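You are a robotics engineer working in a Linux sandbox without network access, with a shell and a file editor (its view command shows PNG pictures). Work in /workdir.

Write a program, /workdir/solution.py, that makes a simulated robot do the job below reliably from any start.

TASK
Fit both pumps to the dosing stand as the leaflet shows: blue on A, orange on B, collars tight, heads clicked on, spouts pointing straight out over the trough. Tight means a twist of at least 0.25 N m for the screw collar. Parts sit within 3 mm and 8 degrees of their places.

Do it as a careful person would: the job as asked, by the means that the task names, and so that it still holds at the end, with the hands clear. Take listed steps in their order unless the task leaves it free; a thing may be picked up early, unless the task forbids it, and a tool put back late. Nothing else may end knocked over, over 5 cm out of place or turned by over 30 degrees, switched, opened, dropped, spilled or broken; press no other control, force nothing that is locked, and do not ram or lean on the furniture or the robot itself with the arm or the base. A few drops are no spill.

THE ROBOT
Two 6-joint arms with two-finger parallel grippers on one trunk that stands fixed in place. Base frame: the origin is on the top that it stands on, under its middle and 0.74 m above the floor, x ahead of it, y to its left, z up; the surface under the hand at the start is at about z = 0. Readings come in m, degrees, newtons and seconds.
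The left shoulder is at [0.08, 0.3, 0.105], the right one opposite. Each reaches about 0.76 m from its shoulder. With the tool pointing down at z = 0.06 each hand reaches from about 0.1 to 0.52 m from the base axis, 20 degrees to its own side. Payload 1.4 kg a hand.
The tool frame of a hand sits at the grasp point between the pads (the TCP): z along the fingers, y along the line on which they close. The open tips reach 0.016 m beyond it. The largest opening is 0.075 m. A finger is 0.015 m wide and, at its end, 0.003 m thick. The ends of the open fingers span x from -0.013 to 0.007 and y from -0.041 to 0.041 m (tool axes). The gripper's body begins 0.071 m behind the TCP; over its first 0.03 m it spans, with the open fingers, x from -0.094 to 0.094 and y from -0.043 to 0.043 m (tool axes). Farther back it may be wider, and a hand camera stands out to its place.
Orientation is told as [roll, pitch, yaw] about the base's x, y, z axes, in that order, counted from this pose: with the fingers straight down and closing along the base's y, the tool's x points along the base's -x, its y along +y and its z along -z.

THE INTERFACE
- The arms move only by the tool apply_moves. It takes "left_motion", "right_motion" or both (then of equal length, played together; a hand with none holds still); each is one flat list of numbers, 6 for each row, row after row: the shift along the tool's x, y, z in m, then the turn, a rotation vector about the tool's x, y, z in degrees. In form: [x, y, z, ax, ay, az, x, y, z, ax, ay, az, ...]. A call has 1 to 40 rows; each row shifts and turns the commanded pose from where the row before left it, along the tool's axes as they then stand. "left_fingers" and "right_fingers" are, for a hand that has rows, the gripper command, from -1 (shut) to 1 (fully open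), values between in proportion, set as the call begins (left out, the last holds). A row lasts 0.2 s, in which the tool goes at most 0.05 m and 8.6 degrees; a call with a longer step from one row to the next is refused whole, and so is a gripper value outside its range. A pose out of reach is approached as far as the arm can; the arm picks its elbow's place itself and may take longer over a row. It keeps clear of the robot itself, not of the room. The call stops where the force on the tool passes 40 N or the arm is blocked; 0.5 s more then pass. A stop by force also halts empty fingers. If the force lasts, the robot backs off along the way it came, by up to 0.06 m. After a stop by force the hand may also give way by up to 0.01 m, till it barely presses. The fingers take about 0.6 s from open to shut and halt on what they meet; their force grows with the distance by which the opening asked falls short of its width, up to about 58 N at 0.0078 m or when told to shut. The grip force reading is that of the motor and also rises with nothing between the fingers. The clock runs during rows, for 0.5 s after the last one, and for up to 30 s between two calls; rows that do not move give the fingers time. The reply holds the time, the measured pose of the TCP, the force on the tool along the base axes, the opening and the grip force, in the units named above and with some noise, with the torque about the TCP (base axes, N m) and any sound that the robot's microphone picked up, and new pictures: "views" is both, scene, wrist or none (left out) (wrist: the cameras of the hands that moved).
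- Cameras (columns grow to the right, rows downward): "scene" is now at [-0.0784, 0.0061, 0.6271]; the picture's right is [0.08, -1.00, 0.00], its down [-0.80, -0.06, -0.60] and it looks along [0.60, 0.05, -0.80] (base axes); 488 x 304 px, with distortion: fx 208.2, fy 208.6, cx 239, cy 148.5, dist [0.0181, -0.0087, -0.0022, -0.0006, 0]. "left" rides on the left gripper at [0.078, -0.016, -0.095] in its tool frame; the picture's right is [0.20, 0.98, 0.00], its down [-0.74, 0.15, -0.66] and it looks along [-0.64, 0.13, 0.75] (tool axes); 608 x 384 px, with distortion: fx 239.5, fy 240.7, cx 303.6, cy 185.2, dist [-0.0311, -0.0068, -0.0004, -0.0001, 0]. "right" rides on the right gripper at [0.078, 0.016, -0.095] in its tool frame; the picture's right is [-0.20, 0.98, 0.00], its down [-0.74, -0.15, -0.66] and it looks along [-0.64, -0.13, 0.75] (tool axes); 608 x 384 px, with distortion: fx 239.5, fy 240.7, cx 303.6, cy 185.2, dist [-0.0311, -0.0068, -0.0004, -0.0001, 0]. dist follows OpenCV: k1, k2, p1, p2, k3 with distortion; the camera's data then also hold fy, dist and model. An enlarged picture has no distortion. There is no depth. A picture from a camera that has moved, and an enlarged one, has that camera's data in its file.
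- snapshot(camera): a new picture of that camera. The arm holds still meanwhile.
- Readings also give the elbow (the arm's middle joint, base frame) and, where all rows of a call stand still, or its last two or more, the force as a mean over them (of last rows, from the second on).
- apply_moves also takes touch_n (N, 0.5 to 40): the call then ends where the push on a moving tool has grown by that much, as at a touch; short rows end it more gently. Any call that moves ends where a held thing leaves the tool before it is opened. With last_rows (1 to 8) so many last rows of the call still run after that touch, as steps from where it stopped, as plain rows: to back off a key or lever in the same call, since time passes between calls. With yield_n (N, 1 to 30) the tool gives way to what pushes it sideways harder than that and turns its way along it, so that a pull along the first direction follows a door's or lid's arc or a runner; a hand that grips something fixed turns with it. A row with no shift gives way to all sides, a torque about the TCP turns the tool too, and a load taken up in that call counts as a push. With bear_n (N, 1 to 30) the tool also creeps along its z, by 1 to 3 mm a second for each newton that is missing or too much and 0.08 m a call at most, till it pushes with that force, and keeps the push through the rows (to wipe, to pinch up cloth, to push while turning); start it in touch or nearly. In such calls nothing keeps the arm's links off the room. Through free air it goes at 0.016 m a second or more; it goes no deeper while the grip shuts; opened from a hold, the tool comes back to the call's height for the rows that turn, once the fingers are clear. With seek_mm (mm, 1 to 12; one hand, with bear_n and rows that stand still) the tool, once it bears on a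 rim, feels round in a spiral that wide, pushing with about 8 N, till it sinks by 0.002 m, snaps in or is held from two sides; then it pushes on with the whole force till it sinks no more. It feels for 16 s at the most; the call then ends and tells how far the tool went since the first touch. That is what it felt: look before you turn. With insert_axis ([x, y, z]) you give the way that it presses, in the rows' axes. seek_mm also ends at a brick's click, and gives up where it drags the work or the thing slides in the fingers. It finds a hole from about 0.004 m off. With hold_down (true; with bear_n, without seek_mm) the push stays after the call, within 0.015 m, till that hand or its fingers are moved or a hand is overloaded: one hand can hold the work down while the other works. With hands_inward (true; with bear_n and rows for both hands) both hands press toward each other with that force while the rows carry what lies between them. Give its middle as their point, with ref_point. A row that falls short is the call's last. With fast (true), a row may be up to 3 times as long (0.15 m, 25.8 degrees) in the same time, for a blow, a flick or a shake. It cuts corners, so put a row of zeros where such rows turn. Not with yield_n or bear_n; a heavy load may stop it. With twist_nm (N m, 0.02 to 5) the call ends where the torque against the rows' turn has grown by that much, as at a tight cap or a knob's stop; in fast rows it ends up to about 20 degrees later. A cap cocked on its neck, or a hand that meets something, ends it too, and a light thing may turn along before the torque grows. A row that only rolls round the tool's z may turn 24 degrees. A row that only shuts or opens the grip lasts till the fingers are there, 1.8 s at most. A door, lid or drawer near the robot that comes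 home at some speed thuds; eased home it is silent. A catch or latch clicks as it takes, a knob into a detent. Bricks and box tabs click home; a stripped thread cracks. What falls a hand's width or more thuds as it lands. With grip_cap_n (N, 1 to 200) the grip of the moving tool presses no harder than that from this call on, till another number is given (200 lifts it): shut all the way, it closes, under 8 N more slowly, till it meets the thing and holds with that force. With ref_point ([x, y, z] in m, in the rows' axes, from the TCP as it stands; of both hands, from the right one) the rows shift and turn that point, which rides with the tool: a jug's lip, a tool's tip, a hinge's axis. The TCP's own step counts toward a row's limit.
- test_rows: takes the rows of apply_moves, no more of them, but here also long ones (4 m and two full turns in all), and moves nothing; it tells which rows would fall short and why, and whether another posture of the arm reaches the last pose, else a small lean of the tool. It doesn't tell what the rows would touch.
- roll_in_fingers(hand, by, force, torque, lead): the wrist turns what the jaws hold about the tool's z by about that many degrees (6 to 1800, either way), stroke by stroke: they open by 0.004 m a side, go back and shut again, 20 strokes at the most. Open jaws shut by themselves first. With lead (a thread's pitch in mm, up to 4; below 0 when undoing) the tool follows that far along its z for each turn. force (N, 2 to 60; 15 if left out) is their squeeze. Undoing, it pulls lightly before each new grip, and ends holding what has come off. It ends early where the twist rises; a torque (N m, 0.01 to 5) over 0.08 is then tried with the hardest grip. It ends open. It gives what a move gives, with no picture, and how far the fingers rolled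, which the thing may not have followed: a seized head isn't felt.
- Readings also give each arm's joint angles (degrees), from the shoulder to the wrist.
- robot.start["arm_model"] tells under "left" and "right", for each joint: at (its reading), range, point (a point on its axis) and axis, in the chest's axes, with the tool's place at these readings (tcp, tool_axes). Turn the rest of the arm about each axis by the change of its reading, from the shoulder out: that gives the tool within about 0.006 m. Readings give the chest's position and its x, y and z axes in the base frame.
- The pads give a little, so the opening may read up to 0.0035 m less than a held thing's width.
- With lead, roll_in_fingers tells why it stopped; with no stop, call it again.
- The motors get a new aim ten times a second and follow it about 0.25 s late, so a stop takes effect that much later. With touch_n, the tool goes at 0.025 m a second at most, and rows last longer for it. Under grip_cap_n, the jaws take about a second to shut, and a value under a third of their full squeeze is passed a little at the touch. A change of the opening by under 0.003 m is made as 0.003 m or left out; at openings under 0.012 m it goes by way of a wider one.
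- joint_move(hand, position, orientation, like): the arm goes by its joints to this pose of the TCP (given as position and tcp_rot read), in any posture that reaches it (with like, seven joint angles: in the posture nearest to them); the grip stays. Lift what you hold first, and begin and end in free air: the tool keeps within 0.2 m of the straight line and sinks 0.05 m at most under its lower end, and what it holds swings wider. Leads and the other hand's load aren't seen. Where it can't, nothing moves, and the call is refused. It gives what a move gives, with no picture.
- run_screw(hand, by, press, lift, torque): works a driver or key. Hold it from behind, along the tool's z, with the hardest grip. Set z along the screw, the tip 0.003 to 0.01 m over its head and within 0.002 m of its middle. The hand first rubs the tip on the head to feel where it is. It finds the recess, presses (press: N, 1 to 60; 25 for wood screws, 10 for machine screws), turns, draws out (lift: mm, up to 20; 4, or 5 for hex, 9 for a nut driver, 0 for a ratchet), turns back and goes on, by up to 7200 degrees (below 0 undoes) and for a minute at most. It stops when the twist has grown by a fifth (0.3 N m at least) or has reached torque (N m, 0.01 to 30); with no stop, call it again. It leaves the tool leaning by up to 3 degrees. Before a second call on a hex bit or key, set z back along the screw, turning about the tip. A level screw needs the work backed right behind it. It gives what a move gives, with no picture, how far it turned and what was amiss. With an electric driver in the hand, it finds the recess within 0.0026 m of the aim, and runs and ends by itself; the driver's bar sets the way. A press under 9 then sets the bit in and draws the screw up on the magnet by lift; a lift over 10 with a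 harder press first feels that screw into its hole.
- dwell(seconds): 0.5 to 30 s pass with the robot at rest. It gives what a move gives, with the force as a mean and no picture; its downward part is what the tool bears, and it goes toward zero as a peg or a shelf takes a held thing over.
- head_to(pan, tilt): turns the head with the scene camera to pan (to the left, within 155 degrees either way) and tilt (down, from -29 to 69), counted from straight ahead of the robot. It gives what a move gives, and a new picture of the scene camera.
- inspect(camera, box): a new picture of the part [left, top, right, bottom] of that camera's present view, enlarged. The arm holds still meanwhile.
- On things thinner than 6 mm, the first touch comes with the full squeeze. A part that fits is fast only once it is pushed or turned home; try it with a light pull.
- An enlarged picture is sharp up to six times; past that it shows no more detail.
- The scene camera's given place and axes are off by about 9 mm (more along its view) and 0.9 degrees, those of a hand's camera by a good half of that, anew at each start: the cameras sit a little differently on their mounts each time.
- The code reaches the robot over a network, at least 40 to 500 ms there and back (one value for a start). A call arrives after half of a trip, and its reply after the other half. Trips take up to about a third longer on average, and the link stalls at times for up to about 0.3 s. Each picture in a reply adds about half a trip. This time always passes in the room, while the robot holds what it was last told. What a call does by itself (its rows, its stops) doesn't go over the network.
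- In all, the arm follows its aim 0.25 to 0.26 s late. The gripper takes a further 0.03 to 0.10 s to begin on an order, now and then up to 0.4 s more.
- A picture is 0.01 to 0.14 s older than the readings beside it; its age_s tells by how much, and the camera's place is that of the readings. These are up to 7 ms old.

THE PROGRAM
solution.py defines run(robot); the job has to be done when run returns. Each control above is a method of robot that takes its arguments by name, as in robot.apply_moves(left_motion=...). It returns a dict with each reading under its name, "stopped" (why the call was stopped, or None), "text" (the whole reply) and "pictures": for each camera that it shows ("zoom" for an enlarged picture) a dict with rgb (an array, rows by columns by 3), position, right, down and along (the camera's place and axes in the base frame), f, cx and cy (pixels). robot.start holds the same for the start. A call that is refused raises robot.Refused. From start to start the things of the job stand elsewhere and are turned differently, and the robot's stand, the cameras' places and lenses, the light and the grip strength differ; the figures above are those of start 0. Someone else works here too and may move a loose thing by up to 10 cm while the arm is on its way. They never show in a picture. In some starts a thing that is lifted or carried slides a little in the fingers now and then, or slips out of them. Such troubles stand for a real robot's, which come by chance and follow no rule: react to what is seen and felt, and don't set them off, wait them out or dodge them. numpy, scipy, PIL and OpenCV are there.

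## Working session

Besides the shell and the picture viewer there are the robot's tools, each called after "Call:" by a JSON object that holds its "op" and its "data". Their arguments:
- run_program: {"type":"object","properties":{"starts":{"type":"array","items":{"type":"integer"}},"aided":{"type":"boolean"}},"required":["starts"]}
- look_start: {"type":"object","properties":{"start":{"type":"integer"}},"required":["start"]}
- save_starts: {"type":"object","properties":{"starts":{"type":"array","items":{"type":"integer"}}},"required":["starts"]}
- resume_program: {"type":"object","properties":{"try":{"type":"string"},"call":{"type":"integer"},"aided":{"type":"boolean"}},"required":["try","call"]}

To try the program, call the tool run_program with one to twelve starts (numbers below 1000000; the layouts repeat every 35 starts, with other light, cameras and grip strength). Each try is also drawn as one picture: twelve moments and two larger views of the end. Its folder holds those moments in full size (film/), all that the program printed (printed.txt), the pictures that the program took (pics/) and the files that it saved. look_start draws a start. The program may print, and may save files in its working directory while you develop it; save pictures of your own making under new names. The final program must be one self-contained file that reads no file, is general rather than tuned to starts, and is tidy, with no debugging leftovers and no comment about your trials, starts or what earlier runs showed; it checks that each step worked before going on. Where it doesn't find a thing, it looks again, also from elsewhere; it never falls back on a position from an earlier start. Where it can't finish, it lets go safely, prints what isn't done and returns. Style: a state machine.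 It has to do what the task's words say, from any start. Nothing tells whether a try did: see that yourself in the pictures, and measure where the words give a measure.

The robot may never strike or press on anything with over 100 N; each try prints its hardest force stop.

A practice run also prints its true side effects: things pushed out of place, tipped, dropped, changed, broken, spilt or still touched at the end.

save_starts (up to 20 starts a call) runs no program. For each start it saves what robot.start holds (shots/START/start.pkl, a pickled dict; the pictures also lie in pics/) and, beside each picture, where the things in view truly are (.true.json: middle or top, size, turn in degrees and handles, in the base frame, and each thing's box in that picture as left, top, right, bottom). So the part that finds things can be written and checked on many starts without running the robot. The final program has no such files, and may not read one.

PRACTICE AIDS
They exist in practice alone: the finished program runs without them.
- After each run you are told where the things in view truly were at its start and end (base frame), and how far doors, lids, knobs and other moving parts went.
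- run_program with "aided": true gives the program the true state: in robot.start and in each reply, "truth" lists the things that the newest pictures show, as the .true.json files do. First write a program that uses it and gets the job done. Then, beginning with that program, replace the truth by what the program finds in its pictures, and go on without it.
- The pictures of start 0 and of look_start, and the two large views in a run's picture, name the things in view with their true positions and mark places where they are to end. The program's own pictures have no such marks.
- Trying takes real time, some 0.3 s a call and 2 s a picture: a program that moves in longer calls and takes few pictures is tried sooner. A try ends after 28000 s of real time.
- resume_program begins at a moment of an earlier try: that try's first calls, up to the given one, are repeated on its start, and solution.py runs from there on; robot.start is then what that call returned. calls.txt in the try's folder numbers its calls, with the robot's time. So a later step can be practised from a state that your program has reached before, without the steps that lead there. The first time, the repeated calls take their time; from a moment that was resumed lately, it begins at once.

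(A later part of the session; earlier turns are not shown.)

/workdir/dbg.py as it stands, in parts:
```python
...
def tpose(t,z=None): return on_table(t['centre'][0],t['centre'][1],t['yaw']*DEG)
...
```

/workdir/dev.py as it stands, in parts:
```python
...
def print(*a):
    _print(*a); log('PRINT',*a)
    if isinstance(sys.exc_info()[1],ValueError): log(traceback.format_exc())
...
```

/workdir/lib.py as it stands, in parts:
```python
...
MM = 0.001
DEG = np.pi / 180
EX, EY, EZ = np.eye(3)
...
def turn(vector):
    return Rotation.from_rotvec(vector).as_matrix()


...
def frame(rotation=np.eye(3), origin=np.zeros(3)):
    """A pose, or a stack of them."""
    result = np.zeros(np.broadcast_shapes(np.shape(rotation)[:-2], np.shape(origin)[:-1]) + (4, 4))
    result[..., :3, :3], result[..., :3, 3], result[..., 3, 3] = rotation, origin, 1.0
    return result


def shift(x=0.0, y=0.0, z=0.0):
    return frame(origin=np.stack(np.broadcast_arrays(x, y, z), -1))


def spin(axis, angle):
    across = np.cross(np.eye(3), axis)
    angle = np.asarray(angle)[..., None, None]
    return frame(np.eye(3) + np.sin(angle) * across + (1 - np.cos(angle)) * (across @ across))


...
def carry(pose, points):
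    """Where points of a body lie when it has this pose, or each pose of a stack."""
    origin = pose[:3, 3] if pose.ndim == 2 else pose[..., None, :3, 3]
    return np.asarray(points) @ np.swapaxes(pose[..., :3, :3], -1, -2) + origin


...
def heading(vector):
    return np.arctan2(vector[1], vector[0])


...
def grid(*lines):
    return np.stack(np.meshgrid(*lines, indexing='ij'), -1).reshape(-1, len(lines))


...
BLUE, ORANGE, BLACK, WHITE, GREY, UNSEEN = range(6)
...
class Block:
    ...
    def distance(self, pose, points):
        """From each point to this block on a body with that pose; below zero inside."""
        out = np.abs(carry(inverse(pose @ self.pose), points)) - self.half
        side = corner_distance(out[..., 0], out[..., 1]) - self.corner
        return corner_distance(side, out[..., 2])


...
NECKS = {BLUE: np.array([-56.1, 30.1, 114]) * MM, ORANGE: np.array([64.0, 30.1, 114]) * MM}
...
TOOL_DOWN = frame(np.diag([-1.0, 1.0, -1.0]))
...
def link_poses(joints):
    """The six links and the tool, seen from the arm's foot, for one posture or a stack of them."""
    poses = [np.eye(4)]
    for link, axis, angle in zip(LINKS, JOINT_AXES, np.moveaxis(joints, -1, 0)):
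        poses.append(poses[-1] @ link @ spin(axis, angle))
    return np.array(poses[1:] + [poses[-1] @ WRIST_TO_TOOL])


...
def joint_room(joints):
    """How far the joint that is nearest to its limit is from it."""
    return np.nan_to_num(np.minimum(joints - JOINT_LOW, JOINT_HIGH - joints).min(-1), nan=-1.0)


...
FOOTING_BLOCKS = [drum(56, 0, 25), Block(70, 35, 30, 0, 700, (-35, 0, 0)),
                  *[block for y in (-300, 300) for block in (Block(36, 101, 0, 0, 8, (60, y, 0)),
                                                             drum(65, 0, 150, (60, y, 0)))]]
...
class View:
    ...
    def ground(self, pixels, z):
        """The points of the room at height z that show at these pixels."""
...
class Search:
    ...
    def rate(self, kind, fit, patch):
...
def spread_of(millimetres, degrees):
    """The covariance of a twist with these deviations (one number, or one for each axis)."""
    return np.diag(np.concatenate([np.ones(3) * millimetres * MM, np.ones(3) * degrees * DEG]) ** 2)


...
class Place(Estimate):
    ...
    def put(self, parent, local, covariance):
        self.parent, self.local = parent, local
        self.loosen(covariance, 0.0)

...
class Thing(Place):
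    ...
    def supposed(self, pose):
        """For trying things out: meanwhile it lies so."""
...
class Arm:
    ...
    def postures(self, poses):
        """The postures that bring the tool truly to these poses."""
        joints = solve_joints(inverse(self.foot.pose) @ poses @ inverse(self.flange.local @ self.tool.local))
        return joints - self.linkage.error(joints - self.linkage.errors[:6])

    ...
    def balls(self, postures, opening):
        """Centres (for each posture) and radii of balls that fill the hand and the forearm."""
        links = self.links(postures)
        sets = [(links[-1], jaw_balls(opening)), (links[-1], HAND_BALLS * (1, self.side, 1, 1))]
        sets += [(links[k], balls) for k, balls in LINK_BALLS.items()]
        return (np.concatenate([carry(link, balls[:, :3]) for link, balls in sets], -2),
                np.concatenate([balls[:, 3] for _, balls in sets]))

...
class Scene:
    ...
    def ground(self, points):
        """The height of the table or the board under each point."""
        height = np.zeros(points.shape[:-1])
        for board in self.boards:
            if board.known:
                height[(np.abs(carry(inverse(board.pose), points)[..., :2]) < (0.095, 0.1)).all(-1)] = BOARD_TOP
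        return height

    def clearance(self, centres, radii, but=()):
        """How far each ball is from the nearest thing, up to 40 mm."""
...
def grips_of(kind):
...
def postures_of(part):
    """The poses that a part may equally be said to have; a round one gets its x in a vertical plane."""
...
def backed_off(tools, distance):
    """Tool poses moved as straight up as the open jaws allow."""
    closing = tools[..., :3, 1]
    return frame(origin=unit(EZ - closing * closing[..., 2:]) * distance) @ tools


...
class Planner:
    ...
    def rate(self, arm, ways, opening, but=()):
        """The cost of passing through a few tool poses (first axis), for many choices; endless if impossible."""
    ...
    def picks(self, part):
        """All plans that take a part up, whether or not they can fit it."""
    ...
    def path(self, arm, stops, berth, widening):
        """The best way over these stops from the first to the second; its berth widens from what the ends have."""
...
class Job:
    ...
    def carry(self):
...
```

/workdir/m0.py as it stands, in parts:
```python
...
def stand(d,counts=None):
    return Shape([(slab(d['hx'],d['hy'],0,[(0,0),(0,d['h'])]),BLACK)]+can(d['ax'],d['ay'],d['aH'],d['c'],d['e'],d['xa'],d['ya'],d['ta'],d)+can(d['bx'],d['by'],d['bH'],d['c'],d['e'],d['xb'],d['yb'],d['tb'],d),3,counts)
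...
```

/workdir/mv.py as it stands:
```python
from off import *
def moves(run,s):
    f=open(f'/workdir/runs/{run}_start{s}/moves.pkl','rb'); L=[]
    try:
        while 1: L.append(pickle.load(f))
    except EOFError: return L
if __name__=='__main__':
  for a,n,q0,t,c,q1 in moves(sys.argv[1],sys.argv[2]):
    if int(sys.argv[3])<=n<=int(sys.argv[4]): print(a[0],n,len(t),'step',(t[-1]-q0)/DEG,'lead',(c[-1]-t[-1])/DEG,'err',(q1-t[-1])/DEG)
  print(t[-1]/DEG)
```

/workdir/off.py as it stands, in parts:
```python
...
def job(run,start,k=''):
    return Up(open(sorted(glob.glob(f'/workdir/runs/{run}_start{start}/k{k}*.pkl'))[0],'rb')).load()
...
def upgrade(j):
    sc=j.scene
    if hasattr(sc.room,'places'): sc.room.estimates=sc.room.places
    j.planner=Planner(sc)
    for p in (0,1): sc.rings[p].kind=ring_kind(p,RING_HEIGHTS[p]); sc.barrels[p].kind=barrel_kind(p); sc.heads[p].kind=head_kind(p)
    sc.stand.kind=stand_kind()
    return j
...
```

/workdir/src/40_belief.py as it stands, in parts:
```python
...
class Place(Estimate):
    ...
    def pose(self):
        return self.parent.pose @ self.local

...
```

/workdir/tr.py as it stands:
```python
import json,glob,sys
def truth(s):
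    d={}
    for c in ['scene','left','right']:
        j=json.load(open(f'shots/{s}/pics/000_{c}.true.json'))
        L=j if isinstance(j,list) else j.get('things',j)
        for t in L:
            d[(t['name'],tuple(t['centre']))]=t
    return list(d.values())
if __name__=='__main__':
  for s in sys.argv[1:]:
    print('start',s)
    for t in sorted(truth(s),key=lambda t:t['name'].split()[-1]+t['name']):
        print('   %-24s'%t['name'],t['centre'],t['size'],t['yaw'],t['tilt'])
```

View /workdir/v/a.png

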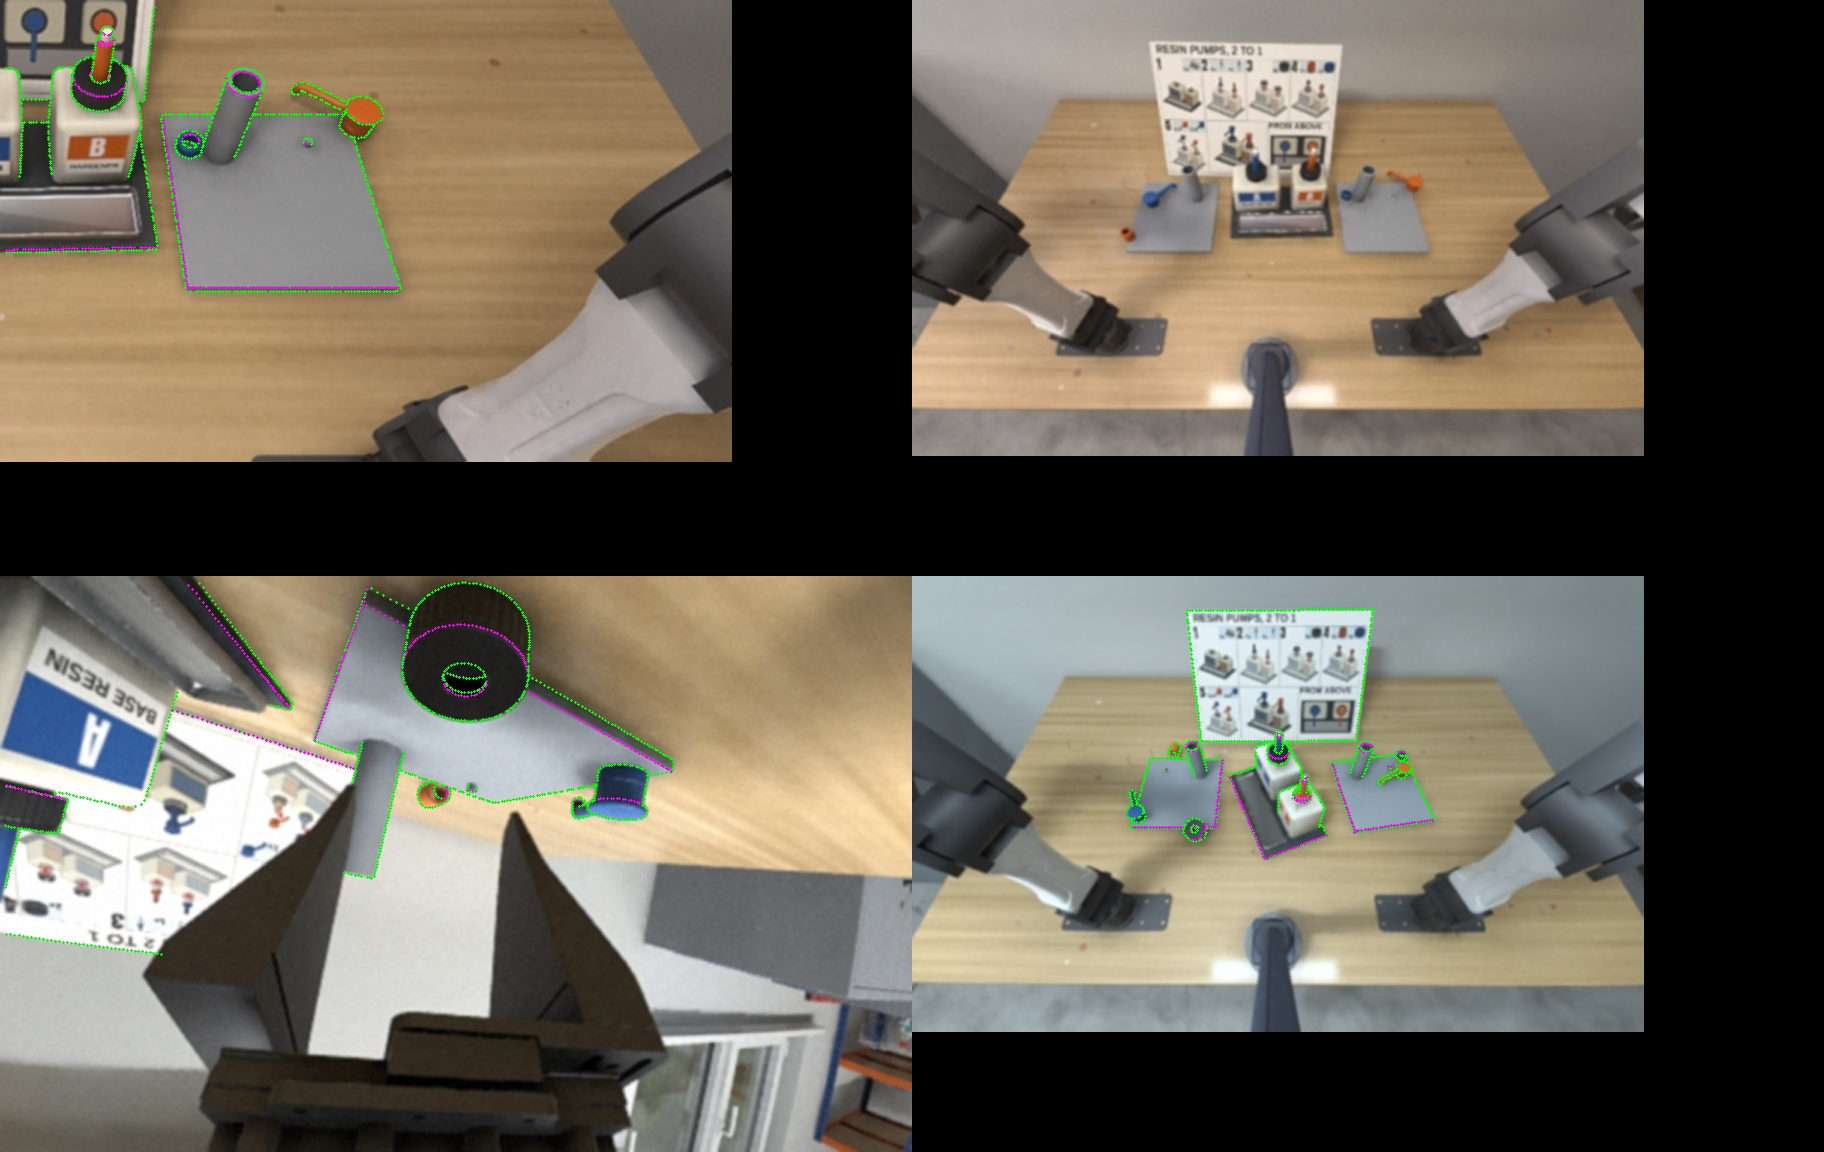

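```bash
cd /workdir && cat > x7.py <<'E'
from mv import *
j=job('021',4,'302_rec'); sc=j.scene; a=j.arm
print('joints',a.joints/DEG,'tool',a.tool.pose[:3,3]*1000, 'part',j.part.pose[:3,3]*1000)
for m in moves('021',4):
    if m[1]==300:
        for q in m[4]:
            c,r=a.balls(q[None],a.opening); c=c[0]
            print(q/DEG,[ (round((b.distance(np.eye(4),c)-r).min()*1000),int((b.distance(np.eye(4),c)-r).argmin())) for b in FOOTING_BLOCKS],len(r))
            L=a.mounting@link_poses(q); print(L[:,:3,3]*1000)
            print('cam',carry(L[-1],np.array([.078,-.016,-.095]))*1000)
E
python3 x7.py; grep -h "out of reach" runs/*/log.txt | cut -c1-260 | sort | uniq -c | sort -rn | head; cat src/40_belief.py
```

```text
joints [-52.19 -34.28 151.96  31.24  23.67  23.51] tool [218.81 171.25  38.55] part [230.98 167.58   5.52]
[-52.37 -34.41 152.38  30.43  23.56  23.67] [(143, 109), (148, 105), (343, 88), (363, 116), (38, 109), (23, 109)] 117
[[ 60.   300.     0.  ]
 [ 72.21 284.16 105.  ]
 [-18.87 402.3  322.81]
 [130.43 208.65 260.9 ]
 [154.11 177.94 197.88]
 [154.11 177.94 197.88]
 [224.01 169.63  40.91]]
cam [104.77 193.09  65.36]
[-52.13 -34.03 154.23  27.96  23.42  23.57] [(142, 109), (149, 105), (342, 88), (363, 116), (29, 109), (22, 109)] 117
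[[ 60.   300.     0.  ]
 [ 72.28 284.21 105.  ]
 [-18.41 400.84 323.79]
 [130.1  209.85 252.41]
 [154.06 179.04 189.54]
 [154.06 179.04 189.54]
 [224.16 170.3   32.69]]
cam [104.86 193.66  56.92]
[-51.89 -33.52 156.05  25.39  23.29  23.47] [(141, 109), (150, 105), (341, 88), (363, 116), (21, 109), (22, 109)] 117
[[ 60.   300.     0.  ]
 [ 72.34 284.26 105.  ]
 [-17.62 398.97 325.1 ]
 [129.76 211.06 243.91]
 [154.01 180.14 181.2 ]
 [154.01 180.14 181.2 ]
 [224.3  170.98  24.47]]
cam [104.94 194.23  48.48]
      1 PRINT Setback with the head of the orange pump: a pose is out of reach
      1 PRINT Setback with the head of the blue pump: a pose is out of reach
      1    [612] apply_moves {} right hand out of reach, approached as far as the arm can: row 2 (row 2: the arm would meet the robot's body; short by 0.004 m and 1.0 degrees) | heard: snap
      1    [300] apply_moves {} left hand out of reach, approached as far as the arm can: row 2 (row 2: the arm would meet the robot's body; short by 0.009 m and 0.0 degrees)
# ---------------------------------------------------------------- where everything is believed to be

def spread_of(millimetres, degrees):
    """The covariance of a twist with these deviations (one number, or one for each axis)."""
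    return np.diag(np.concatenate([np.ones(3) * millimetres * MM, np.ones(3) * degrees * DEG]) ** 2)


class Room:
    """The base frame. It keeps one Kalman filter over all that is estimated in it."""

    pose = np.eye(4)

    def __init__(self):
        self.room = self
        self.covariance = np.zeros((0, 0))
        self.estimates = []

    def gain(self):
        return np.zeros((6, len(self.covariance)))

    def join(self, estimate, covariance):
        start = len(self.covariance)
        self.covariance = block_diag(self.covariance, covariance)
        self.estimates.append(estimate)
        return slice(start, len(self.covariance))

    def learn(self, gains, prior, values, posterior):
        """Takes in a measurement of the numbers that these gains give, told as its prior and posterior."""
        weights = self.covariance @ gains.T @ inverse(prior)
        covariance = self.covariance - weights @ (prior - posterior) @ weights.T
        self.covariance = (covariance + covariance.T) / 2
        change = weights @ values
        for estimate in self.estimates:
            estimate.correct(change[estimate.span])

    def measure(self, gains, values, noise):
        """Takes in a plain measurement with that covariance."""
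        prior = gains @ self.covariance @ gains.T + noise
        self.learn(gains, prior, values, 0 * prior)


class Estimate:
    """Some of the filter's numbers."""

    def __init__(self, room, covariance, values=None):
        self.room, self.values = room, values
        self.span = room.join(self, covariance)

    def correct(self, change):
        self.values = self.values + change

    def loosen(self, covariance, kept=1.0):
        """Adds doubt, and keeps only that share of the old one."""
        self.room.covariance[self.span] *= kept
        self.room.covariance[:, self.span] *= kept
        self.room.covariance[self.span, self.span] += covariance


class Place(Estimate):
    """A frame whose pose on its parent is uncertain."""

    def __init__(self, parent, local, covariance):
        super().__init__(parent.room, covariance)
        self.parent, self.local = parent, local

    @property
    def pose(self):
        return self.parent.pose @ self.local

    def own_gain(self):
        return np.eye(6)

    def gain(self):
        """How this frame twists with each number of the filter."""
        gain = transfer(inverse(self.local)) @ self.parent.gain()
        gain[:, self.span] += self.own_gain()
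        return gain

    def gain_from(self, other):
        return self.gain() - transfer(inverse(self.pose) @ other.pose) @ other.gain()

    def correct(self, change):
        self.local = self.local @ nudge(change)

    def put(self, parent, local, covariance):
        self.parent, self.local = parent, local
        self.loosen(covariance, 0.0)

    def remap(self, gain):
        mapping = np.eye(len(self.room.covariance))
        mapping[self.span] = gain
        self.room.covariance = mapping @ self.room.covariance @ mapping.T

    def attach(self, parent):
        """Changes the parent and stays where it is."""
        self.remap(self.gain_from(parent))
        self.parent, self.local = parent, inverse(parent.pose) @ self.pose

    def reframe(self, change):
        """Moves the frame on a body that looks the same afterwards."""
        self.remap(transfer(inverse(change)) @ self.gain_from(self.parent))
        self.local = self.local @ change


class Linkage(Place):
    """An arm from foot to tool. Each joint is off its reading by a fixed angle and by its sag."""

    def __init__(self, foot):
        super().__init__(foot, np.eye(4), np.diag([0.03] * 6 + [0.001, 0.005, 0.005, 0.02, 0.02, 0.001]) ** 2)
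        self.errors = np.zeros(12)
        self.joints = np.zeros(6)

    def error(self, joints):
        return self.errors[:6] + self.errors[6:] * weight_torques(joints)

    def links(self, joints):
        return link_poses(joints + self.error(joints))

    def set(self, joints):
        self.joints = joints
        self.local = self.links(joints)[-1]

    def own_gain(self):
        slopes = joint_slopes(self.links(self.joints))
        return np.hstack([slopes, slopes * weight_torques(self.joints)])

    def correct(self, change):
        self.errors = self.errors + change
        self.set(self.joints)


class Lag:
    """Learns how far an arm's joints come to rest from their command.

    Friction holds them back, the more the greater their load; some bias comes and goes with the posture;
    and the pose that the robot has as its aim is known only roughly after a stop.
    """

    BIAS = np.eye(6) * (0.2 * DEG) ** 2

    def __init__(self, aim):
        self.room = Room()
        self.friction = Estimate(self.room, np.diag(np.repeat([0.05, 0.02], 6) * DEG) ** 2, JOINT_FRICTION.ravel())
        self.bias = Estimate(self.room, self.BIAS, np.zeros(6))
        self.aim = Place(self.room, aim, spread_of(0.7, 0.1))

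    def at(self, postures, ways):
        """The lag in postures that each joint comes to going that way: -1, 0 or 1."""
        idle, loaded = self.friction.values.reshape(2, 6)
        return ways * (idle + loaded * np.abs(weight_torques(postures))) + self.bias.values

    def leave(self, distance):
        kept = np.exp(-distance)
        self.bias.values = self.bias.values * kept
        self.bias.loosen(self.BIAS * (1.01 - kept ** 2), kept)

    def learn(self, posture, ways, shortfall):
        gains = np.hstack([np.diag(ways), np.diag(ways * np.abs(weight_torques(posture))), np.eye(6),
                           -np.linalg.pinv(joint_slopes(link_poses(posture)))])
        self.room.measure(gains, np.clip(shortfall, -0.8 * DEG, 0.8 * DEG),
                          np.diag(np.where(ways, 0.15, 0.25) * DEG) ** 2)


class Thing(Place):
    """Something that can be seen. It counts only while it is known where it is."""

    def __init__(self, parent, kind, name):
        super().__init__(parent, np.eye(4), spread_of(0.01, 0.01))
        self.kind, self.name = kind, name
        self.known = False

    @property
    def body(self):
        return self.kind.shape, self.pose

    @property
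    def corners(self):
        return carry(self.pose, self.kind.cloud)

    def play(self, millimetres, degrees):
        """The covariance of a move by about this much; a round part's turn about its axis doesn't count."""
        return spread_of(millimetres, np.multiply(degrees, (1, 1, not self.kind.round)))

    @contextlib.contextmanager
    def supposed(self, pose):
        """For trying things out: meanwhile it lies so."""
        local, self.local = self.local, inverse(self.parent.pose) @ pose
        try:
            yield
        finally:
            self.local = local
```

```bash
cd /workdir && cat > x8.py <<'E'
from off import *
j=job('021',8,'354_cho'); sc=j.scene; part=sc.rings[BLUE]; pl=j.planner
print('ring',part.pose[:3,3]*1000,part.pose[:3,2])
b=sc.boards[1]; print('tube',carry(b.pose,np.array([-.045,.05,0]))*1000,'neckB',carry(sc.stand.pose,NECKS[ORANGE])*1000, heading(sc.stand.pose[:,0])/DEG)
g=grips_of(part.kind)[0]; pose=postures_of(part)[0]
for arm in sc.arms:
  for slack in (10,6,4):
    tools=(pose@g.tools).reshape(-1,4,4); ways=np.array([backed_off(tools,d) for d in (0,.015,.045)])
    q=arm.postures(ways); room=joint_room(q).min(0)/DEG; able=np.flatnonzero((room>2.5)&(ways[...,2,2].max(0)<.3))
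    c,r=arm.balls(q[:,able],g.width+slack*MM); gap=sc.clearance(c,r); w=np.minimum(1.1*MM+1.1*r,14*MM); sh=(gap/w).min(0); o=np.argsort(-sh.min(1))[:4]
    for k in o:
        i=sh[k].argmin(); l,a=np.unravel_index(able[k],g.costs.shape)
        print(arm.name,slack,'lean',round(g.LEANS[l]/DEG),'az',round(heading(tools[able[k]][:,2])/DEG),'share %.2f'%sh[k,i],'ball',i,'r%.1f'%(r[i]*1000),c[0,k,i]*1000,'room %.0f'%room[able[k]])
E
python3 x8.py; python3 tr.py 8 | cut -c1-150; grep -l "would meet" runs/*/log.txt
```

```text
ring [ 389.71 -190.26    7.08] [-0.02  0.02  1.  ]
tube [ 384.31 -218.9    -0.65] neckB [379.69 -88.92 113.76] -88.05418618367001
left 10 lean 32 az -59 share -0.98 ball 63 r4.5 [ 373.33 -208.47   58.38] room 33
left 10 lean 32 az -69 share -1.04 ball 107 r12.0 [ 345.16 -102.59   92.94] room 30
left 10 lean 40 az -69 share -1.23 ball 101 r21.0 [ 398.07 -129.6    88.71] room 57
left 10 lean 40 az -59 share -1.32 ball 101 r21.0 [ 387.73 -128.75   88.49] room 59
left 6 lean 32 az -69 share -1.04 ball 107 r12.0 [ 345.16 -102.59   92.94] room 30
left 6 lean 32 az -59 share -1.06 ball 63 r4.5 [ 375.05 -207.46   58.39] room 33
left 6 lean 40 az -69 share -1.23 ball 101 r21.0 [ 398.07 -129.6    88.71] room 57
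left 6 lean 40 az -59 share -1.32 ball 101 r21.0 [ 387.73 -128.75   88.49] room 59
left 4 lean 32 az -69 share -1.04 ball 107 r12.0 [ 345.16 -102.59   92.94] room 30
left 4 lean 32 az -59 share -1.08 ball 63 r4.5 [ 375.92 -206.95   58.4 ] room 33
left 4 lean 40 az -69 share -1.23 ball 101 r21.0 [ 398.07 -129.6    88.71] room 57
left 4 lean 40 az -59 share -1.32 ball 101 r21.0 [ 387.73 -128.75   88.49] room 59
right 10 lean -40 az 79 share -0.62 ball 100 r21.0 [ 378.48 -246.79   84.65] room 24
right 10 lean -40 az 89 share -0.79 ball 59 r3.2 [ 368.27 -218.75   21.9 ] room 34
right 10 lean -40 az 69 share -0.95 ball 14 r3.2 [ 400.05 -224.02   22.64] room 10
right 10 lean 8 az 81 share -1.00 ball 38 r10.2 [ 355.97 -113.65   95.64] room 26
right 6 lean -40 az 79 share -0.62 ball 100 r21.0 [ 378.48 -246.79   84.65] room 24
right 6 lean 0 az -49 share -0.99 ball 62 r3.2 [ 396.06 -209.03   40.45] room 20
right 6 lean 8 az 81 share -1.00 ball 38 r10.2 [ 357.97 -113.63   95.68] room 26
right 6 lean 8 az 93 share -1.01 ball 84 r10.2 [ 405.56 -123.36   94.83] room 24
right 4 lean -40 az 79 share -0.62 ball 100 r21.0 [ 378.48 -246.79   84.65] room 24
right 4 lean 0 az -49 share -0.97 ball 62 r3.2 [ 395.41 -208.27   40.42] room 20
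right 4 lean 8 az 81 share -1.00 ball 38 r10.2 [ 358.97 -113.62   95.7 ] room 26
right 4 lean 8 az 93 share -1.01 ball 38 r10.2 [ 346.47 -119.78   95.6 ] room 24
start 8
   blue pump barrel         [0.278, 0.247, 0.022] [0.033, 0.033, 0.157] 142.0 83
   orange pump barrel       [0.346, -0.282, 0.022] [0.033, 0.033, 0.157] -71.0 83
   first pump parts board   [0.34, 0.225, 0.055] [0.19, 0.2, 0.11] -90.0 0
   second pump parts board  [0.34, -0.265, 0.055] [0.19, 0.2, 0.11] -90.0 0
   screw collar             [0.254, 0.155, 0.018] [0.047, 0.048, 0.02] -64.0 0
   screw collar             [0.258, -0.239, 0.018] [0.047, 0.048, 0.02] -121.0 0
   blue pump head           [0.392, 0.267, 0.022] [0.036, 0.091, 0.027] 47.0 0
   orange pump head         [0.44, -0.342, 0.022] [0.036, 0.091, 0.027] 141.0 0
   pump leaflet             [0.56, 0.054, 0.133] [0.42, 0.193, 0.265] -91.0 0
   blue stroke ring         [0.395, -0.191, 0.014] [0.026, 0.026, 0.012] 102.0 0
   orange stroke ring       [0.276, 0.318, 0.022] [0.026, 0.026, 0.027] -21.0 0
   dosing stand             [0.355, -0.027, 0.057] [0.24, 0.15, 0.114] -88.0 0
runs/020_start15/log.txt
runs/021_start4/log.txt
```

```bash
cd /workdir && cat dbg.py | head -60; cat tr.py; cat src/10_geometry.py | sed -n 1,113p | grep -n "^def \|^class " ; sed -n '/^class Block/,$p' src/20_mesh.py
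```

```text
import os; os.environ["OMP_NUM_THREADS"]="1"; os.environ["OPENBLAS_NUM_THREADS"]="1"
from lib import *
from mont import mont
from rec import load
np.set_printoptions(precision=2,suppress=True,linewidth=170)
def draw(view,bodies,scale=2,crop=None,others=()):
    im=cv2.resize(np.clip(view.rgb,0,255).astype(np.uint8),None,fx=scale,fy=scale,interpolation=cv2.INTER_CUBIC)
    allp=[]
    for k,(sh,P) in enumerate(bodies):
        e=Edges(view,sh,P,[b for j,b in enumerate(bodies) if j!=k]+list(others)); allp.append(e.pixels)
        for u,o in zip(e.pixels,e.outline):
            x,y=np.rint((u+0.5)*scale-0.5).astype(int); cv2.circle(im,(int(x),int(y)),0 if scale<2 else 1,(0,255,0) if o else (255,0,255),-1)
    if crop:
        p=np.concatenate(allp[:1] if crop[2:] else allp)
        c=(p.min(0)+p.max(0))/2*scale if len(p) else np.array(im.shape[1::-1])/2
        x0=int(np.clip(c[0]-crop[0]/2,0,max(0,im.shape[1]-crop[0])));y0=int(np.clip(c[1]-crop[1]/2,0,max(0,im.shape[0]-crop[1])))
        im=im[y0:y0+crop[1],x0:x0+crop[0]]
    return im
def tpose(t,z=None): return on_table(t['centre'][0],t['centre'][1],t['yaw']*DEG)
def alltruth(L):
    d={}
    for _,_,r in L:
        for t in r.get('truth',[]): d[(t['name'],tuple(t['centre']))]=t
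    return list(d.values())
def scat(x,y,c=None,title='',w=250,h=150,yr=None):
    im=np.full((h,w,3),255,np.uint8); x=np.array(x,float);y=np.array(y,float)
    y0,y1=(y.min(),y.max()) if yr is None else yr
    for i in range(len(x)):
        cv2.circle(im,(int(8+(w-16)*(x[i]-x.min())/(np.ptp(x)+1e-9)),int(h-6-(h-24)*(y[i]-y0)/(y1-y0+1e-9))),2,(255,0,0) if c is not None and c[i]>0 else (0,0,255),-1)
    cv2.putText(im,'%s x%.0f..%.0f y%.1f..%.1f'%(title,x.min(),x.max(),y0,y1),(2,10),0,0.36,(0,0,0)); cv2.rectangle(im,(0,0),(w-1,h-1),(0,0,0)); return im
import json,glob,sys
def truth(s):
    d={}
    for c in ['scene','left','right']:
        j=json.load(open(f'shots/{s}/pics/000_{c}.true.json'))
        L=j if isinstance(j,list) else j.get('things',j)
        for t in L:
            d[(t['name'],tuple(t['centre']))]=t
    return list(d.values())
if __name__=='__main__':
  for s in sys.argv[1:]:
    print('start',s)
    for t in sorted(truth(s),key=lambda t:t['name'].split()[-1]+t['name']):
        print('   %-24s'%t['name'],t['centre'],t['size'],t['yaw'],t['tilt'])
18:def turn(vector):
22:def turn_of(matrix):
26:def frame(rotation=np.eye(3), origin=np.zeros(3)):
33:def shift(x=0.0, y=0.0, z=0.0):
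37:def spin(axis, angle):
43:def inverse(pose):
47:def carry(pose, points):
53:def nudge(twist):
58:def twist_of(pose):
62:def transfer(pose):
69:def length(vector):
73:def unit(vector):
78:def angle_between(a, b):
82:def aligning(a, b):
87:def heading(vector):
91:def wrapped(angle):
95:def blend(a, b, share):
101:def steps_between(a, b, stride, swing):
108:def on_table(x, y, yaw):
112:def grid(*lines):
class Block:
    """A box with rounded upright edges (sizes in mm), for distances; a cylinder is one."""

    def __init__(self, half_x, half_y, corner, low, high, at=(0, 0, 0), rotation=np.eye(3)):
        self.pose = frame(rotation, np.multiply(at, MM)) @ shift(z=(low + high) / 2 * MM)
        self.half = np.array([half_x - corner, half_y - corner, (high - low) / 2]) * MM
        self.corner = corner * MM
        self.radius = np.hypot(length(self.half[:2]) + self.corner, self.half[2])

    def distance(self, pose, points):
        """From each point to this block on a body with that pose; below zero inside."""
        out = np.abs(carry(inverse(pose @ self.pose), points)) - self.half
        side = corner_distance(out[..., 0], out[..., 1]) - self.corner
        return corner_distance(side, out[..., 2])


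def corner_distance(a, b):
    return np.hypot(np.maximum(a, 0), np.maximum(b, 0)) + np.minimum(np.maximum(a, b), 0)


def drum(radius, low, high, at=(0, 0, 0), rotation=np.eye(3)):
    return Block(radius, radius, radius, low, high, at, rotation)
```

```bash
cd /workdir && cat > world.py <<'E'
from off import *
from tr import truth
def world(s):
    j=upgrade(job('021',8,'027_cho')); sc=j.scene
    T={t['name']:t for t in truth(s)}
    for th,n in ((sc.stand,'dosing stand'),(sc.boards[0],'first pump parts board'),(sc.boards[1],'second pump parts board'),(sc.leaflet,'pump leaflet')):
        th.local=tpose(T[n]); th.known=True
    for p in sc.parts: p.known=False
    return j
def place(sc,part,rng,rest=0,gap=0.001,onboard=True):
    while 1:
        b=sc.boards[rng.integers(2)]; m=0.1 if onboard else 0.17
        xy=carry(b.pose,np.array([rng.uniform(-m,m),rng.uniform(-m,m),0]))
        P=frame(turn(EZ*rng.uniform(0,7))@part.kind.rests[rest][0],xy)
        pts=carry(P,part.kind.cloud); g=sc.ground(pts); P[2,3]=g.max()-pts[:,2].min(); part.local=P
        pts=carry(P,part.kind.cloud)
        if sc.clearance(pts*(1,1,0)+(0,0,g.max()+0.008),0.0,[part]).min()>min(gap,0.007) and xy[0]>0.17: part.known=True; return
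def setup(s,seed,k,rest=0,onboard=True):
    j=world(s); sc=j.scene; rng=np.random.default_rng(seed)
    for step in j.steps[:k]:
        p=[c for c in step.choices if c.parent is sc.room][0]; p.put(step.base,step.local,spread_of(1,1)); p.known=True
    step=j.steps[k]; part=[c for c in step.choices if c.parent is sc.room][0]
    place(sc,part,rng,rest,onboard=onboard)
    for p in sc.parts:
        if not p.known: place(sc,p,rng,gap=.005)
    return j,step,part
E
cat > x9.py <<'E'
from world import *
from multiprocessing import Pool
def f(a):
    s,seed,k=a; j,step,part=setup(s,seed,k); P=j.planner.picks(part)
    return a,len(P),min([p.cost for p in P],default=np.inf)
if __name__=='__main__':
    for k in (0,2,4,5,6):
        R=Pool(2).map(f,[(s%20,s,k) for s in range(200)])
        print(k,'none',[a[1] for a,n,c in R if n==0],'cost>4',sum(4<c<np.inf for a,n,c in R),flush=True)
E
time python3 x9.py
python3 - <<'E'
import sys; sys.path.insert(0,'/workdir')
from tr import truth
import numpy as np
for s in range(20):
    T=truth(s); o=[]
    tubes=[]
    for t in T:
        if 'board' in t['name']:
            a=np.radians(t['yaw']); sd=1 if 'first' in t['name'] else -1
            tubes.append(np.array(t['centre'][:2])+np.array([[np.cos(a),-np.sin(a)],[np.sin(a),np.cos(a)]])@[.045*sd,.05])
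    for t in T:
        if 'ring' in t['name'] or 'collar' in t['name']:
            o.append('%s%.0f'%(t['name'].split()[-1][0],1000*min(np.linalg.norm(np.array(t['centre'][:2])-u) for u in tubes)))
    print(s,*o,end=' | ')
E
```

```text
0 none [] cost>4 0
2 none [31, 68] cost>4 0
4 none [] cost>4 1
5 none [] cost>4 0
6 none [] cost>4 0
0 r163 r175 c70 c142 | 1 r71 r116 c137 c126 | 2 r161 r38 c125 c72 | 3 r50 r172 c63 c137 | 4 r137 r112 c160 c154 | 5 r137 r50 c79 c107 | 6 r51 r146 c122 c146 | 7 r37 r112 c76 c76 | 8 r29 r179 c138 c133 | 9 r199 r116 c100 c147 | 10 r104 r164 c94 c195 | 11 r79 r176 c138 c216 | 12 r70 r207 c113 c135 | 13 r147 r92 c157 c152 | 14 r171 r207 c137 c82 | 15 r189 r166 c118 c159 | 16 r92 r167 c139 c114 | 17 r192 r201 c119 c169 | 18 r113 r163 c53 c70 | 19 r140 r177 c100 c207 | 
real	3m25.941s
user	6m13.836s
sys	0m22.561s
```

```bash
cd /workdir && cat > x8.py <<'E'
from off import *
j=job('021',8,'354_cho'); sc=j.scene; part=sc.rings[BLUE]; pl=j.planner
c0=part.pose[:3,3]
def test(name,tools,opening,info):
  for arm in sc.arms:
    ways=np.array([tools,shift(z=.015)@tools,shift(z=.045)@tools])
    q=arm.postures(ways); room=joint_room(q).min(0)/DEG; able=np.flatnonzero((room>2.5))
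    c,r=arm.balls(q[:,able],opening); gap=sc.clearance(c,r,[part]); w=np.minimum(1.1*MM+1.1*r,14*MM); sh=(gap/w).min(0); o=np.argsort(-sh.min(1))[:3]
    for k in o:
        i=sh[k].argmin()
        print(name,arm.name,info[able[k]]/DEG,'share %.2f'%sh[k,i],'gap %.1f'%(gap[:,k].min()*1000),'ball',i,'r%.1f'%(r[i]*1000),c[0,k,i]*1000,'room %.0f'%room[able[k]])
for rolls in ([0],[-20,-10,0,10,20]):
  G=grid(np.arange(0,360,5)*DEG,np.arange(-60,61,5)*DEG,np.array(rolls)*DEG); az,le,ro=G.T
  R=spin(EZ,az)@spin(EX,ro)@spin(EY,-le)@TOOL_DOWN
  test('hook',frame(origin=c0+EZ*.0125)@R@shift(z=-.0145),0,G)
  for px,pz,h in ((-3,8,13.8),(0,12,12),(3,13,10),(2,15,9)):
    test(f'grip{px},{pz},{h}',frame(origin=c0+EZ*h*MM)@R@shift(-px*MM,0,-pz*MM),.030,G)
E
python3 x8.py
```

```text
hook left [180. -40.   0.] share 0.08 gap 0.9 ball 38 r10.2 [ 275.79 -203.4    18.6 ] room 3
hook left [345.  50.   0.] share -0.18 gap -2.1 ball 78 r9.5 [ 372.51 -197.93   99.34] room 52
hook left [350.  50.   0.] share -0.32 gap -3.7 ball 78 r9.5 [ 373.25 -199.4    99.35] room 46
hook right [ 20. -10.   0.] share 0.10 gap 1.4 ball 101 r21.0 [ 422.46 -210.27  109.29] room 4
hook right [ 25. -10.   0.] share 0.01 gap 0.2 ball 96 r21.0 [ 419.24 -143.39  105.29] room 4
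hook right [ 15. -10.   0.] share -0.07 gap -1.0 ball 101 r21.0 [ 420.59 -213.05  109.29] room 4
grip-3,8,13.8 left [295.  35.   0.] share -0.74 gap -10.3 ball 101 r21.0 [ 397.76 -136.55   94.15] room 37
grip-3,8,13.8 left [300.  35.   0.] share -0.98 gap -11.0 ball 63 r4.5 [ 375.77 -206.3    58.67] room 38
grip-3,8,13.8 left [290.  35.   0.] share -1.13 gap -15.9 ball 107 r12.0 [ 346.44 -100.63   90.72] room 35
grip-3,8,13.8 right [260. -40.   0.] share -0.52 gap -7.3 ball 100 r21.0 [ 379.43 -248.47   83.53] room 23
grip-3,8,13.8 right [255. -40.   0.] share -0.77 gap -7.1 ball 14 r3.2 [ 400.06 -222.67   21.65] room 17
grip-3,8,13.8 right [45.  0.  0.] share -0.81 gap -11.3 ball 90 r21.0 [ 421.51 -116.02  106.87] room 20
grip0,12,12 left [295.  35.   0.] share -0.73 gap -10.1 ball 68 r6.0 [ 372.73 -206.47   73.15] room 36
grip0,12,12 left [300.  35.   0.] share -1.01 gap -10.8 ball 63 r4.5 [ 375.85 -206.44   61.87] room 37
grip0,12,12 left [290.  40.   0.] share -1.10 gap -15.4 ball 101 r21.0 [ 400.18 -131.35   93.11] room 51
grip0,12,12 right [40.  0.  0.] share -0.56 gap -7.8 ball 93 r21.0 [ 412.54 -131.93  109.08] room 19
grip0,12,12 right [260. -35.   0.] share -0.58 gap -8.2 ball 100 r21.0 [ 379.59 -247.55   88.2 ] room 23
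grip0,12,12 right [ 35. -10.   0.] share -0.61 gap -7.5 ball 47 r1.5 [ 395.31 -206.54   17.28] room 6
grip3,13,10 left [295.  35.   0.] share -1.03 gap -8.9 ball 59 r3.2 [ 376.67 -205.86   52.41] room 34
grip3,13,10 left [290.  40.   0.] share -1.04 gap -14.5 ball 107 r12.0 [344.95 -96.56  85.71] room 50
grip3,13,10 left [295.  40.   0.] share -1.05 gap -14.7 ball 101 r21.0 [ 395.71 -132.16   93.8 ] room 52
grip3,13,10 right [30. -5.  0.] share -0.17 gap -2.3 ball 93 r21.0 [ 431.6  -131.43  102.68] room 12
grip3,13,10 right [ 30. -10.   0.] share -0.36 gap -5.1 ball 96 r21.0 [ 417.38 -139.64  100.8 ] room 5
grip3,13,10 right [260. -35.   0.] share -0.38 gap -5.2 ball 55 r2.7 [ 367.46 -213.64   17.77] room 23
grip2,15,9 left [295.  35.   0.] share -0.73 gap -10.2 ball 101 r21.0 [ 397.79 -136.62   97.96] room 36
grip2,15,9 left [300.  35.   0.] share -1.00 gap -10.9 ball 63 r4.5 [ 375.81 -206.37   62.48] room 37
grip2,15,9 left [290.  35.   0.] share -1.09 gap -15.2 ball 107 r12.0 [ 346.46 -100.71   94.53] room 33
grip2,15,9 right [30. -5.  0.] share -0.24 gap -2.4 ball 47 r1.5 [ 395.97 -205.75   16.69] room 12
grip2,15,9 right [ 30. -10.   0.] share -0.34 gap -4.7 ball 96 r21.0 [ 416.83 -139.96  101.94] room 5
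grip2,15,9 right [260. -35.   0.] share -0.39 gap -4.8 ball 55 r2.7 [ 367.41 -213.96   18.99] room 23
hook left [185. -35.  10.] share 0.69 gap 7.1 ball 83 r10.2 [ 275.3  -185.58   26.1 ] room 10
hook left [190. -35.  10.] share 0.69 gap 6.5 ball 83 r10.2 [ 275.34 -195.57   26.11] room 16
hook left [185. -30.  10.] share 0.64 gap 7.1 ball 99 r21.0 [ 332.99 -152.25   89.29] room 9
hook right [145. -20. -20.] share 0.28 gap 1.7 ball 22 r4.5 [ 373.79 -198.61   48.5 ] room 3
hook right [145. -25. -20.] share 0.26 gap 3.7 ball 98 r21.0 [ 336.96 -148.46   96.28] room 5
hook right [150. -35. -20.] share 0.23 gap 2.8 ball 38 r10.2 [ 283.61 -146.91   23.49] room 3
grip-3,8,13.8 left [295.  35.  10.] share -0.41 gap -5.1 ball 55 r2.7 [ 373.68 -204.81   35.42] room 43
grip-3,8,13.8 left [290.  35.  10.] share -0.52 gap -7.3 ball 106 r12.0 [ 338.54 -119.2    98.08] room 44
grip-3,8,13.8 left [295.  35.   0.] share -0.74 gap -10.3 ball 101 r21.0 [ 397.76 -136.55   94.15] room 37
grip-3,8,13.8 right [55.  0. 20.] share -0.31 gap -4.3 ball 99 r21.0 [ 393.57 -186.87  111.96] room 3
grip-3,8,13.8 right [50.  0. 20.] share -0.33 gap -4.6 ball 99 r21.0 [ 393.85 -187.22  111.96] room 4
grip-3,8,13.8 right [260. -40.   0.] share -0.52 gap -7.3 ball 100 r21.0 [ 379.43 -248.47   83.53] room 23
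grip0,12,12 left [295.  35.  20.] share -0.38 gap -4.3 ball 33 r9.5 [ 391.54 -198.16  102.3 ] room 47
grip0,12,12 left [290.  35.  10.] share -0.40 gap -5.6 ball 106 r12.0 [ 337.78 -119.65  101.2 ] room 43
grip0,12,12 left [295.  40.  20.] share -0.40 gap -5.6 ball 101 r21.0 [ 370.42 -142.13   98.9 ] room 61
grip0,12,12 right [40. -5. 10.] share -0.07 gap -0.8 ball 83 r10.2 [ 486.2  -159.62   75.31] room 7
grip0,12,12 right [50.  0. 20.] share -0.16 gap -2.0 ball 83 r10.2 [ 484.82 -155.39   75.21] room 3
grip0,12,12 right [45.  0. 20.] share -0.19 gap -2.6 ball 100 r21.0 [ 417.12 -206.37  103.66] room 5
grip3,13,10 left [290.  40.  20.] share -0.36 gap -5.0 ball 101 r21.0 [ 374.38 -142.5    99.42] room 62
grip3,13,10 left [290.  35.  10.] share -0.40 gap -5.2 ball 48 r1.8 [ 375.34 -204.21   23.39] room 42
grip3,13,10 left [285.  40.  20.] share -0.46 gap -6.4 ball 109 r21.0 [326.75 -64.83  45.2 ] room 64
grip3,13,10 right [35. -5. 10.] share 0.16 gap 1.4 ball 100 r21.0 [ 414.1  -192.19  105.42] room 8
grip3,13,10 right [45.  0. 20.] share -0.07 gap -0.9 ball 83 r10.2 [ 489.86 -161.93   74.15] room 5
grip3,13,10 right [30. -5. 10.] share -0.08 gap -0.3 ball 58 r2.7 [ 399.9  -207.86   29.8 ] room 9
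grip2,15,9 left [290.  35.  10.] share -0.34 gap -4.7 ball 106 r12.0 [ 337.17 -119.79  101.75] room 43
grip2,15,9 left [295.  35.  10.] share -0.35 gap -4.0 ball 51 r2.2 [ 374.11 -204.54   30.66] room 42
grip2,15,9 left [295.  40.  20.] share -0.39 gap -5.5 ball 101 r21.0 [ 369.14 -142.29   99.26] room 61
grip2,15,9 right [35. -5. 10.] share 0.09 gap 0.5 ball 100 r21.0 [ 413.64 -192.96  106.46] room 8
grip2,15,9 right [45.  0. 20.] share -0.07 gap -1.0 ball 99 r21.0 [ 399.33 -185.75  113.74] room 5
grip2,15,9 right [50.  0. 10.] share -0.17 gap -2.4 ball 100 r21.0 [ 408.49 -192.99  107.67] room 11
```

```bash
cd /workdir && cat > x8.py <<'E'
from world import *
def case(n):
    if n==8:
        j=job('021',8,'354_cho'); return j,j.scene.rings[BLUE]
    j,_,p=setup(n%20,n,2); return j,p
if __name__=='__main__':
 for n in (8,31,68):
  j,part=case(n); sc=j.scene; pl=j.planner; c0=part.pose[:3,3]; P=part.pose; print(n,c0*1000,[carry(b.pose,np.array([s*.045,.05,0]))*1000 for b,s in zip(sc.boards,(1,-1))])
  G=grid(np.arange(0,360,10)*DEG,np.arange(-40,61,10)*DEG,np.array([-20,-10,0,10,20])*DEG); az,le,ro=G.T
  R=spin(EZ,az)@spin(EX,ro)@spin(EY,-le)@TOOL_DOWN
  for a in range(0,360,30):
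    d=np.array([np.cos(a*DEG),np.sin(a*DEG),0]); o=[]
    for t in (10,20,30):
        with part.supposed(frame(origin=d*t*MM)@P):
            free=sc.clearance(part.corners*(1,1,0)+EZ*.014,0.,[part]).min()
            o.append('x' if free<-.002 else '%.1f'%min([p.cost for p in pl.picks(part)],default=np.inf))
    if 'x' in o[:1]: continue
    back=((c0-part.corners)@d).max()
    start=frame(origin=c0-d*(back+.008)+EZ*.008)@R@shift(z=-.0145)
    for arm in sc.arms:
      c1=pl.rate(arm,np.array([shift(z=h)@start for h in (0,.015,.045)]),0.)
      for t in (10,20,30):
        c=c1+pl.rate(arm,np.array([frame(origin=d*(t+3)*MM*k+EZ*h)@start for k,h in ((.5,0),(1,0))]),0.,[part]); k=c.argmin()
        if np.isfinite(c[k]): o.append(f'{arm.name[0]}{t}:{c[k]:.1f}{(G[k]/DEG).round().astype(int)}')
    print('  ',a,*o)
E
python3 x8.py
```

```text
8 [ 389.71 -190.26    7.08] [array([380.7 , 181.89,  -0.53]), array([ 384.31, -218.9 ,   -0.65])]
   0 inf 4.6 3.7 l10:3.3[190 -30  10] l20:6.7[190 -30  10] r10:4.0[140 -20 -20]
   30 inf inf inf l10:5.4[200 -30  20] l20:6.9[200 -30  20]
   60 inf inf inf
   90 inf inf inf
   120 inf inf inf
   150 inf 6.0 3.4
   180 inf inf 3.3
   330 inf inf 3.5 l10:2.9[190 -30  10] l20:6.2[190 -30  10] r10:6.6[150 -30 -20]
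31 [ 374.55 -178.54    7.5 ] [array([389.78, 181.88,   0.  ]), array([ 390., -220.,    0.])]
   0 3.0 1.3 0.7 l10:3.1[200 -30  20] l20:3.1[200 -30  20] l30:3.1[200 -30  20] r10:0.5[ 70  30 -20] r20:1.1[ 40  40 -20] r30:1.6[ 40  40 -20]
   30 4.6 1.7 0.5 l10:2.7[320  40  20] l20:3.6[200 -30  20] l30:3.6[200 -30  20] r10:0.5[130   0 -20] r20:1.2[350  50  20] r30:2.0[340  50  20]
   60 5.7 5.6 4.2 l10:4.2[320  40  20] l20:4.6[200 -30  20] l30:4.5[200 -30  20] r10:1.2[340  50  20] r20:1.2[340  50  20] r30:1.8[340  50  20]
   90 5.1 inf 6.4
   120 4.3 4.6 3.5
   150 1.3 1.0 0.9 r10:1.1[ 60 -10   0] r20:2.4[ 50 -10   0]
   180 1.0 0.9 0.3 r10:1.7[70  0 10] r20:2.9[70  0 10]
   210 1.0 0.3 0.3 r10:3.8[60  0 10] r20:4.9[60  0 10]
   240 1.0 x x r10:3.3[  0   0 -10] r20:5.8[60  0 10]
68 [378.56 129.84   7.5 ] [array([390., 180.,   0.]), array([ 390., -220.,    0.])]
   0 inf inf inf l10:0.5[240  10  20] l20:0.9[210 -20  20] l30:3.6[210 -20  20] r10:2.2[ 30  40 -20] r20:2.3[170 -30 -10] r30:2.7[170 -30 -10]
   30 inf inf inf l10:1.1[210 -30  20] l20:1.7[ 20  50 -20] l30:3.4[210 -20  20] r10:1.8[170 -30 -10] r20:1.8[170 -30 -10] r30:2.1[170 -30 -10]
   60 inf x x l10:3.6[  0  50 -10] l20:4.4[  0  50 -10] l30:5.0[ 10  50 -10] r10:1.7[170 -30   0] r20:2.3[130 -20 -20] r30:3.2[170 -30   0]
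   90 inf x x
   120 inf 1.3 x
   150 inf 1.5 0.5
   180 5.0 1.8 1.2
   210 inf 4.1 1.0
   240 inf inf inf
   270 inf inf x r10:6.8[170 -20 -10] r20:8.6[170 -20 -10]
   300 inf inf x l10:0.3[220 -10  20] l20:0.8[210 -30  20] l30:3.2[ 10  50 -10] r10:3.4[160 -20 -10] r20:3.4[160 -20 -10] r30:4.6[160 -20 -10]
   330 inf inf inf l10:0.3[220 -10  20] l20:0.4[210 -20  20] l30:3.3[210 -20  20] r10:1.9[ 40  40 -20] r20:2.9[160 -20 -10] r30:3.4[170 -30 -10]
```

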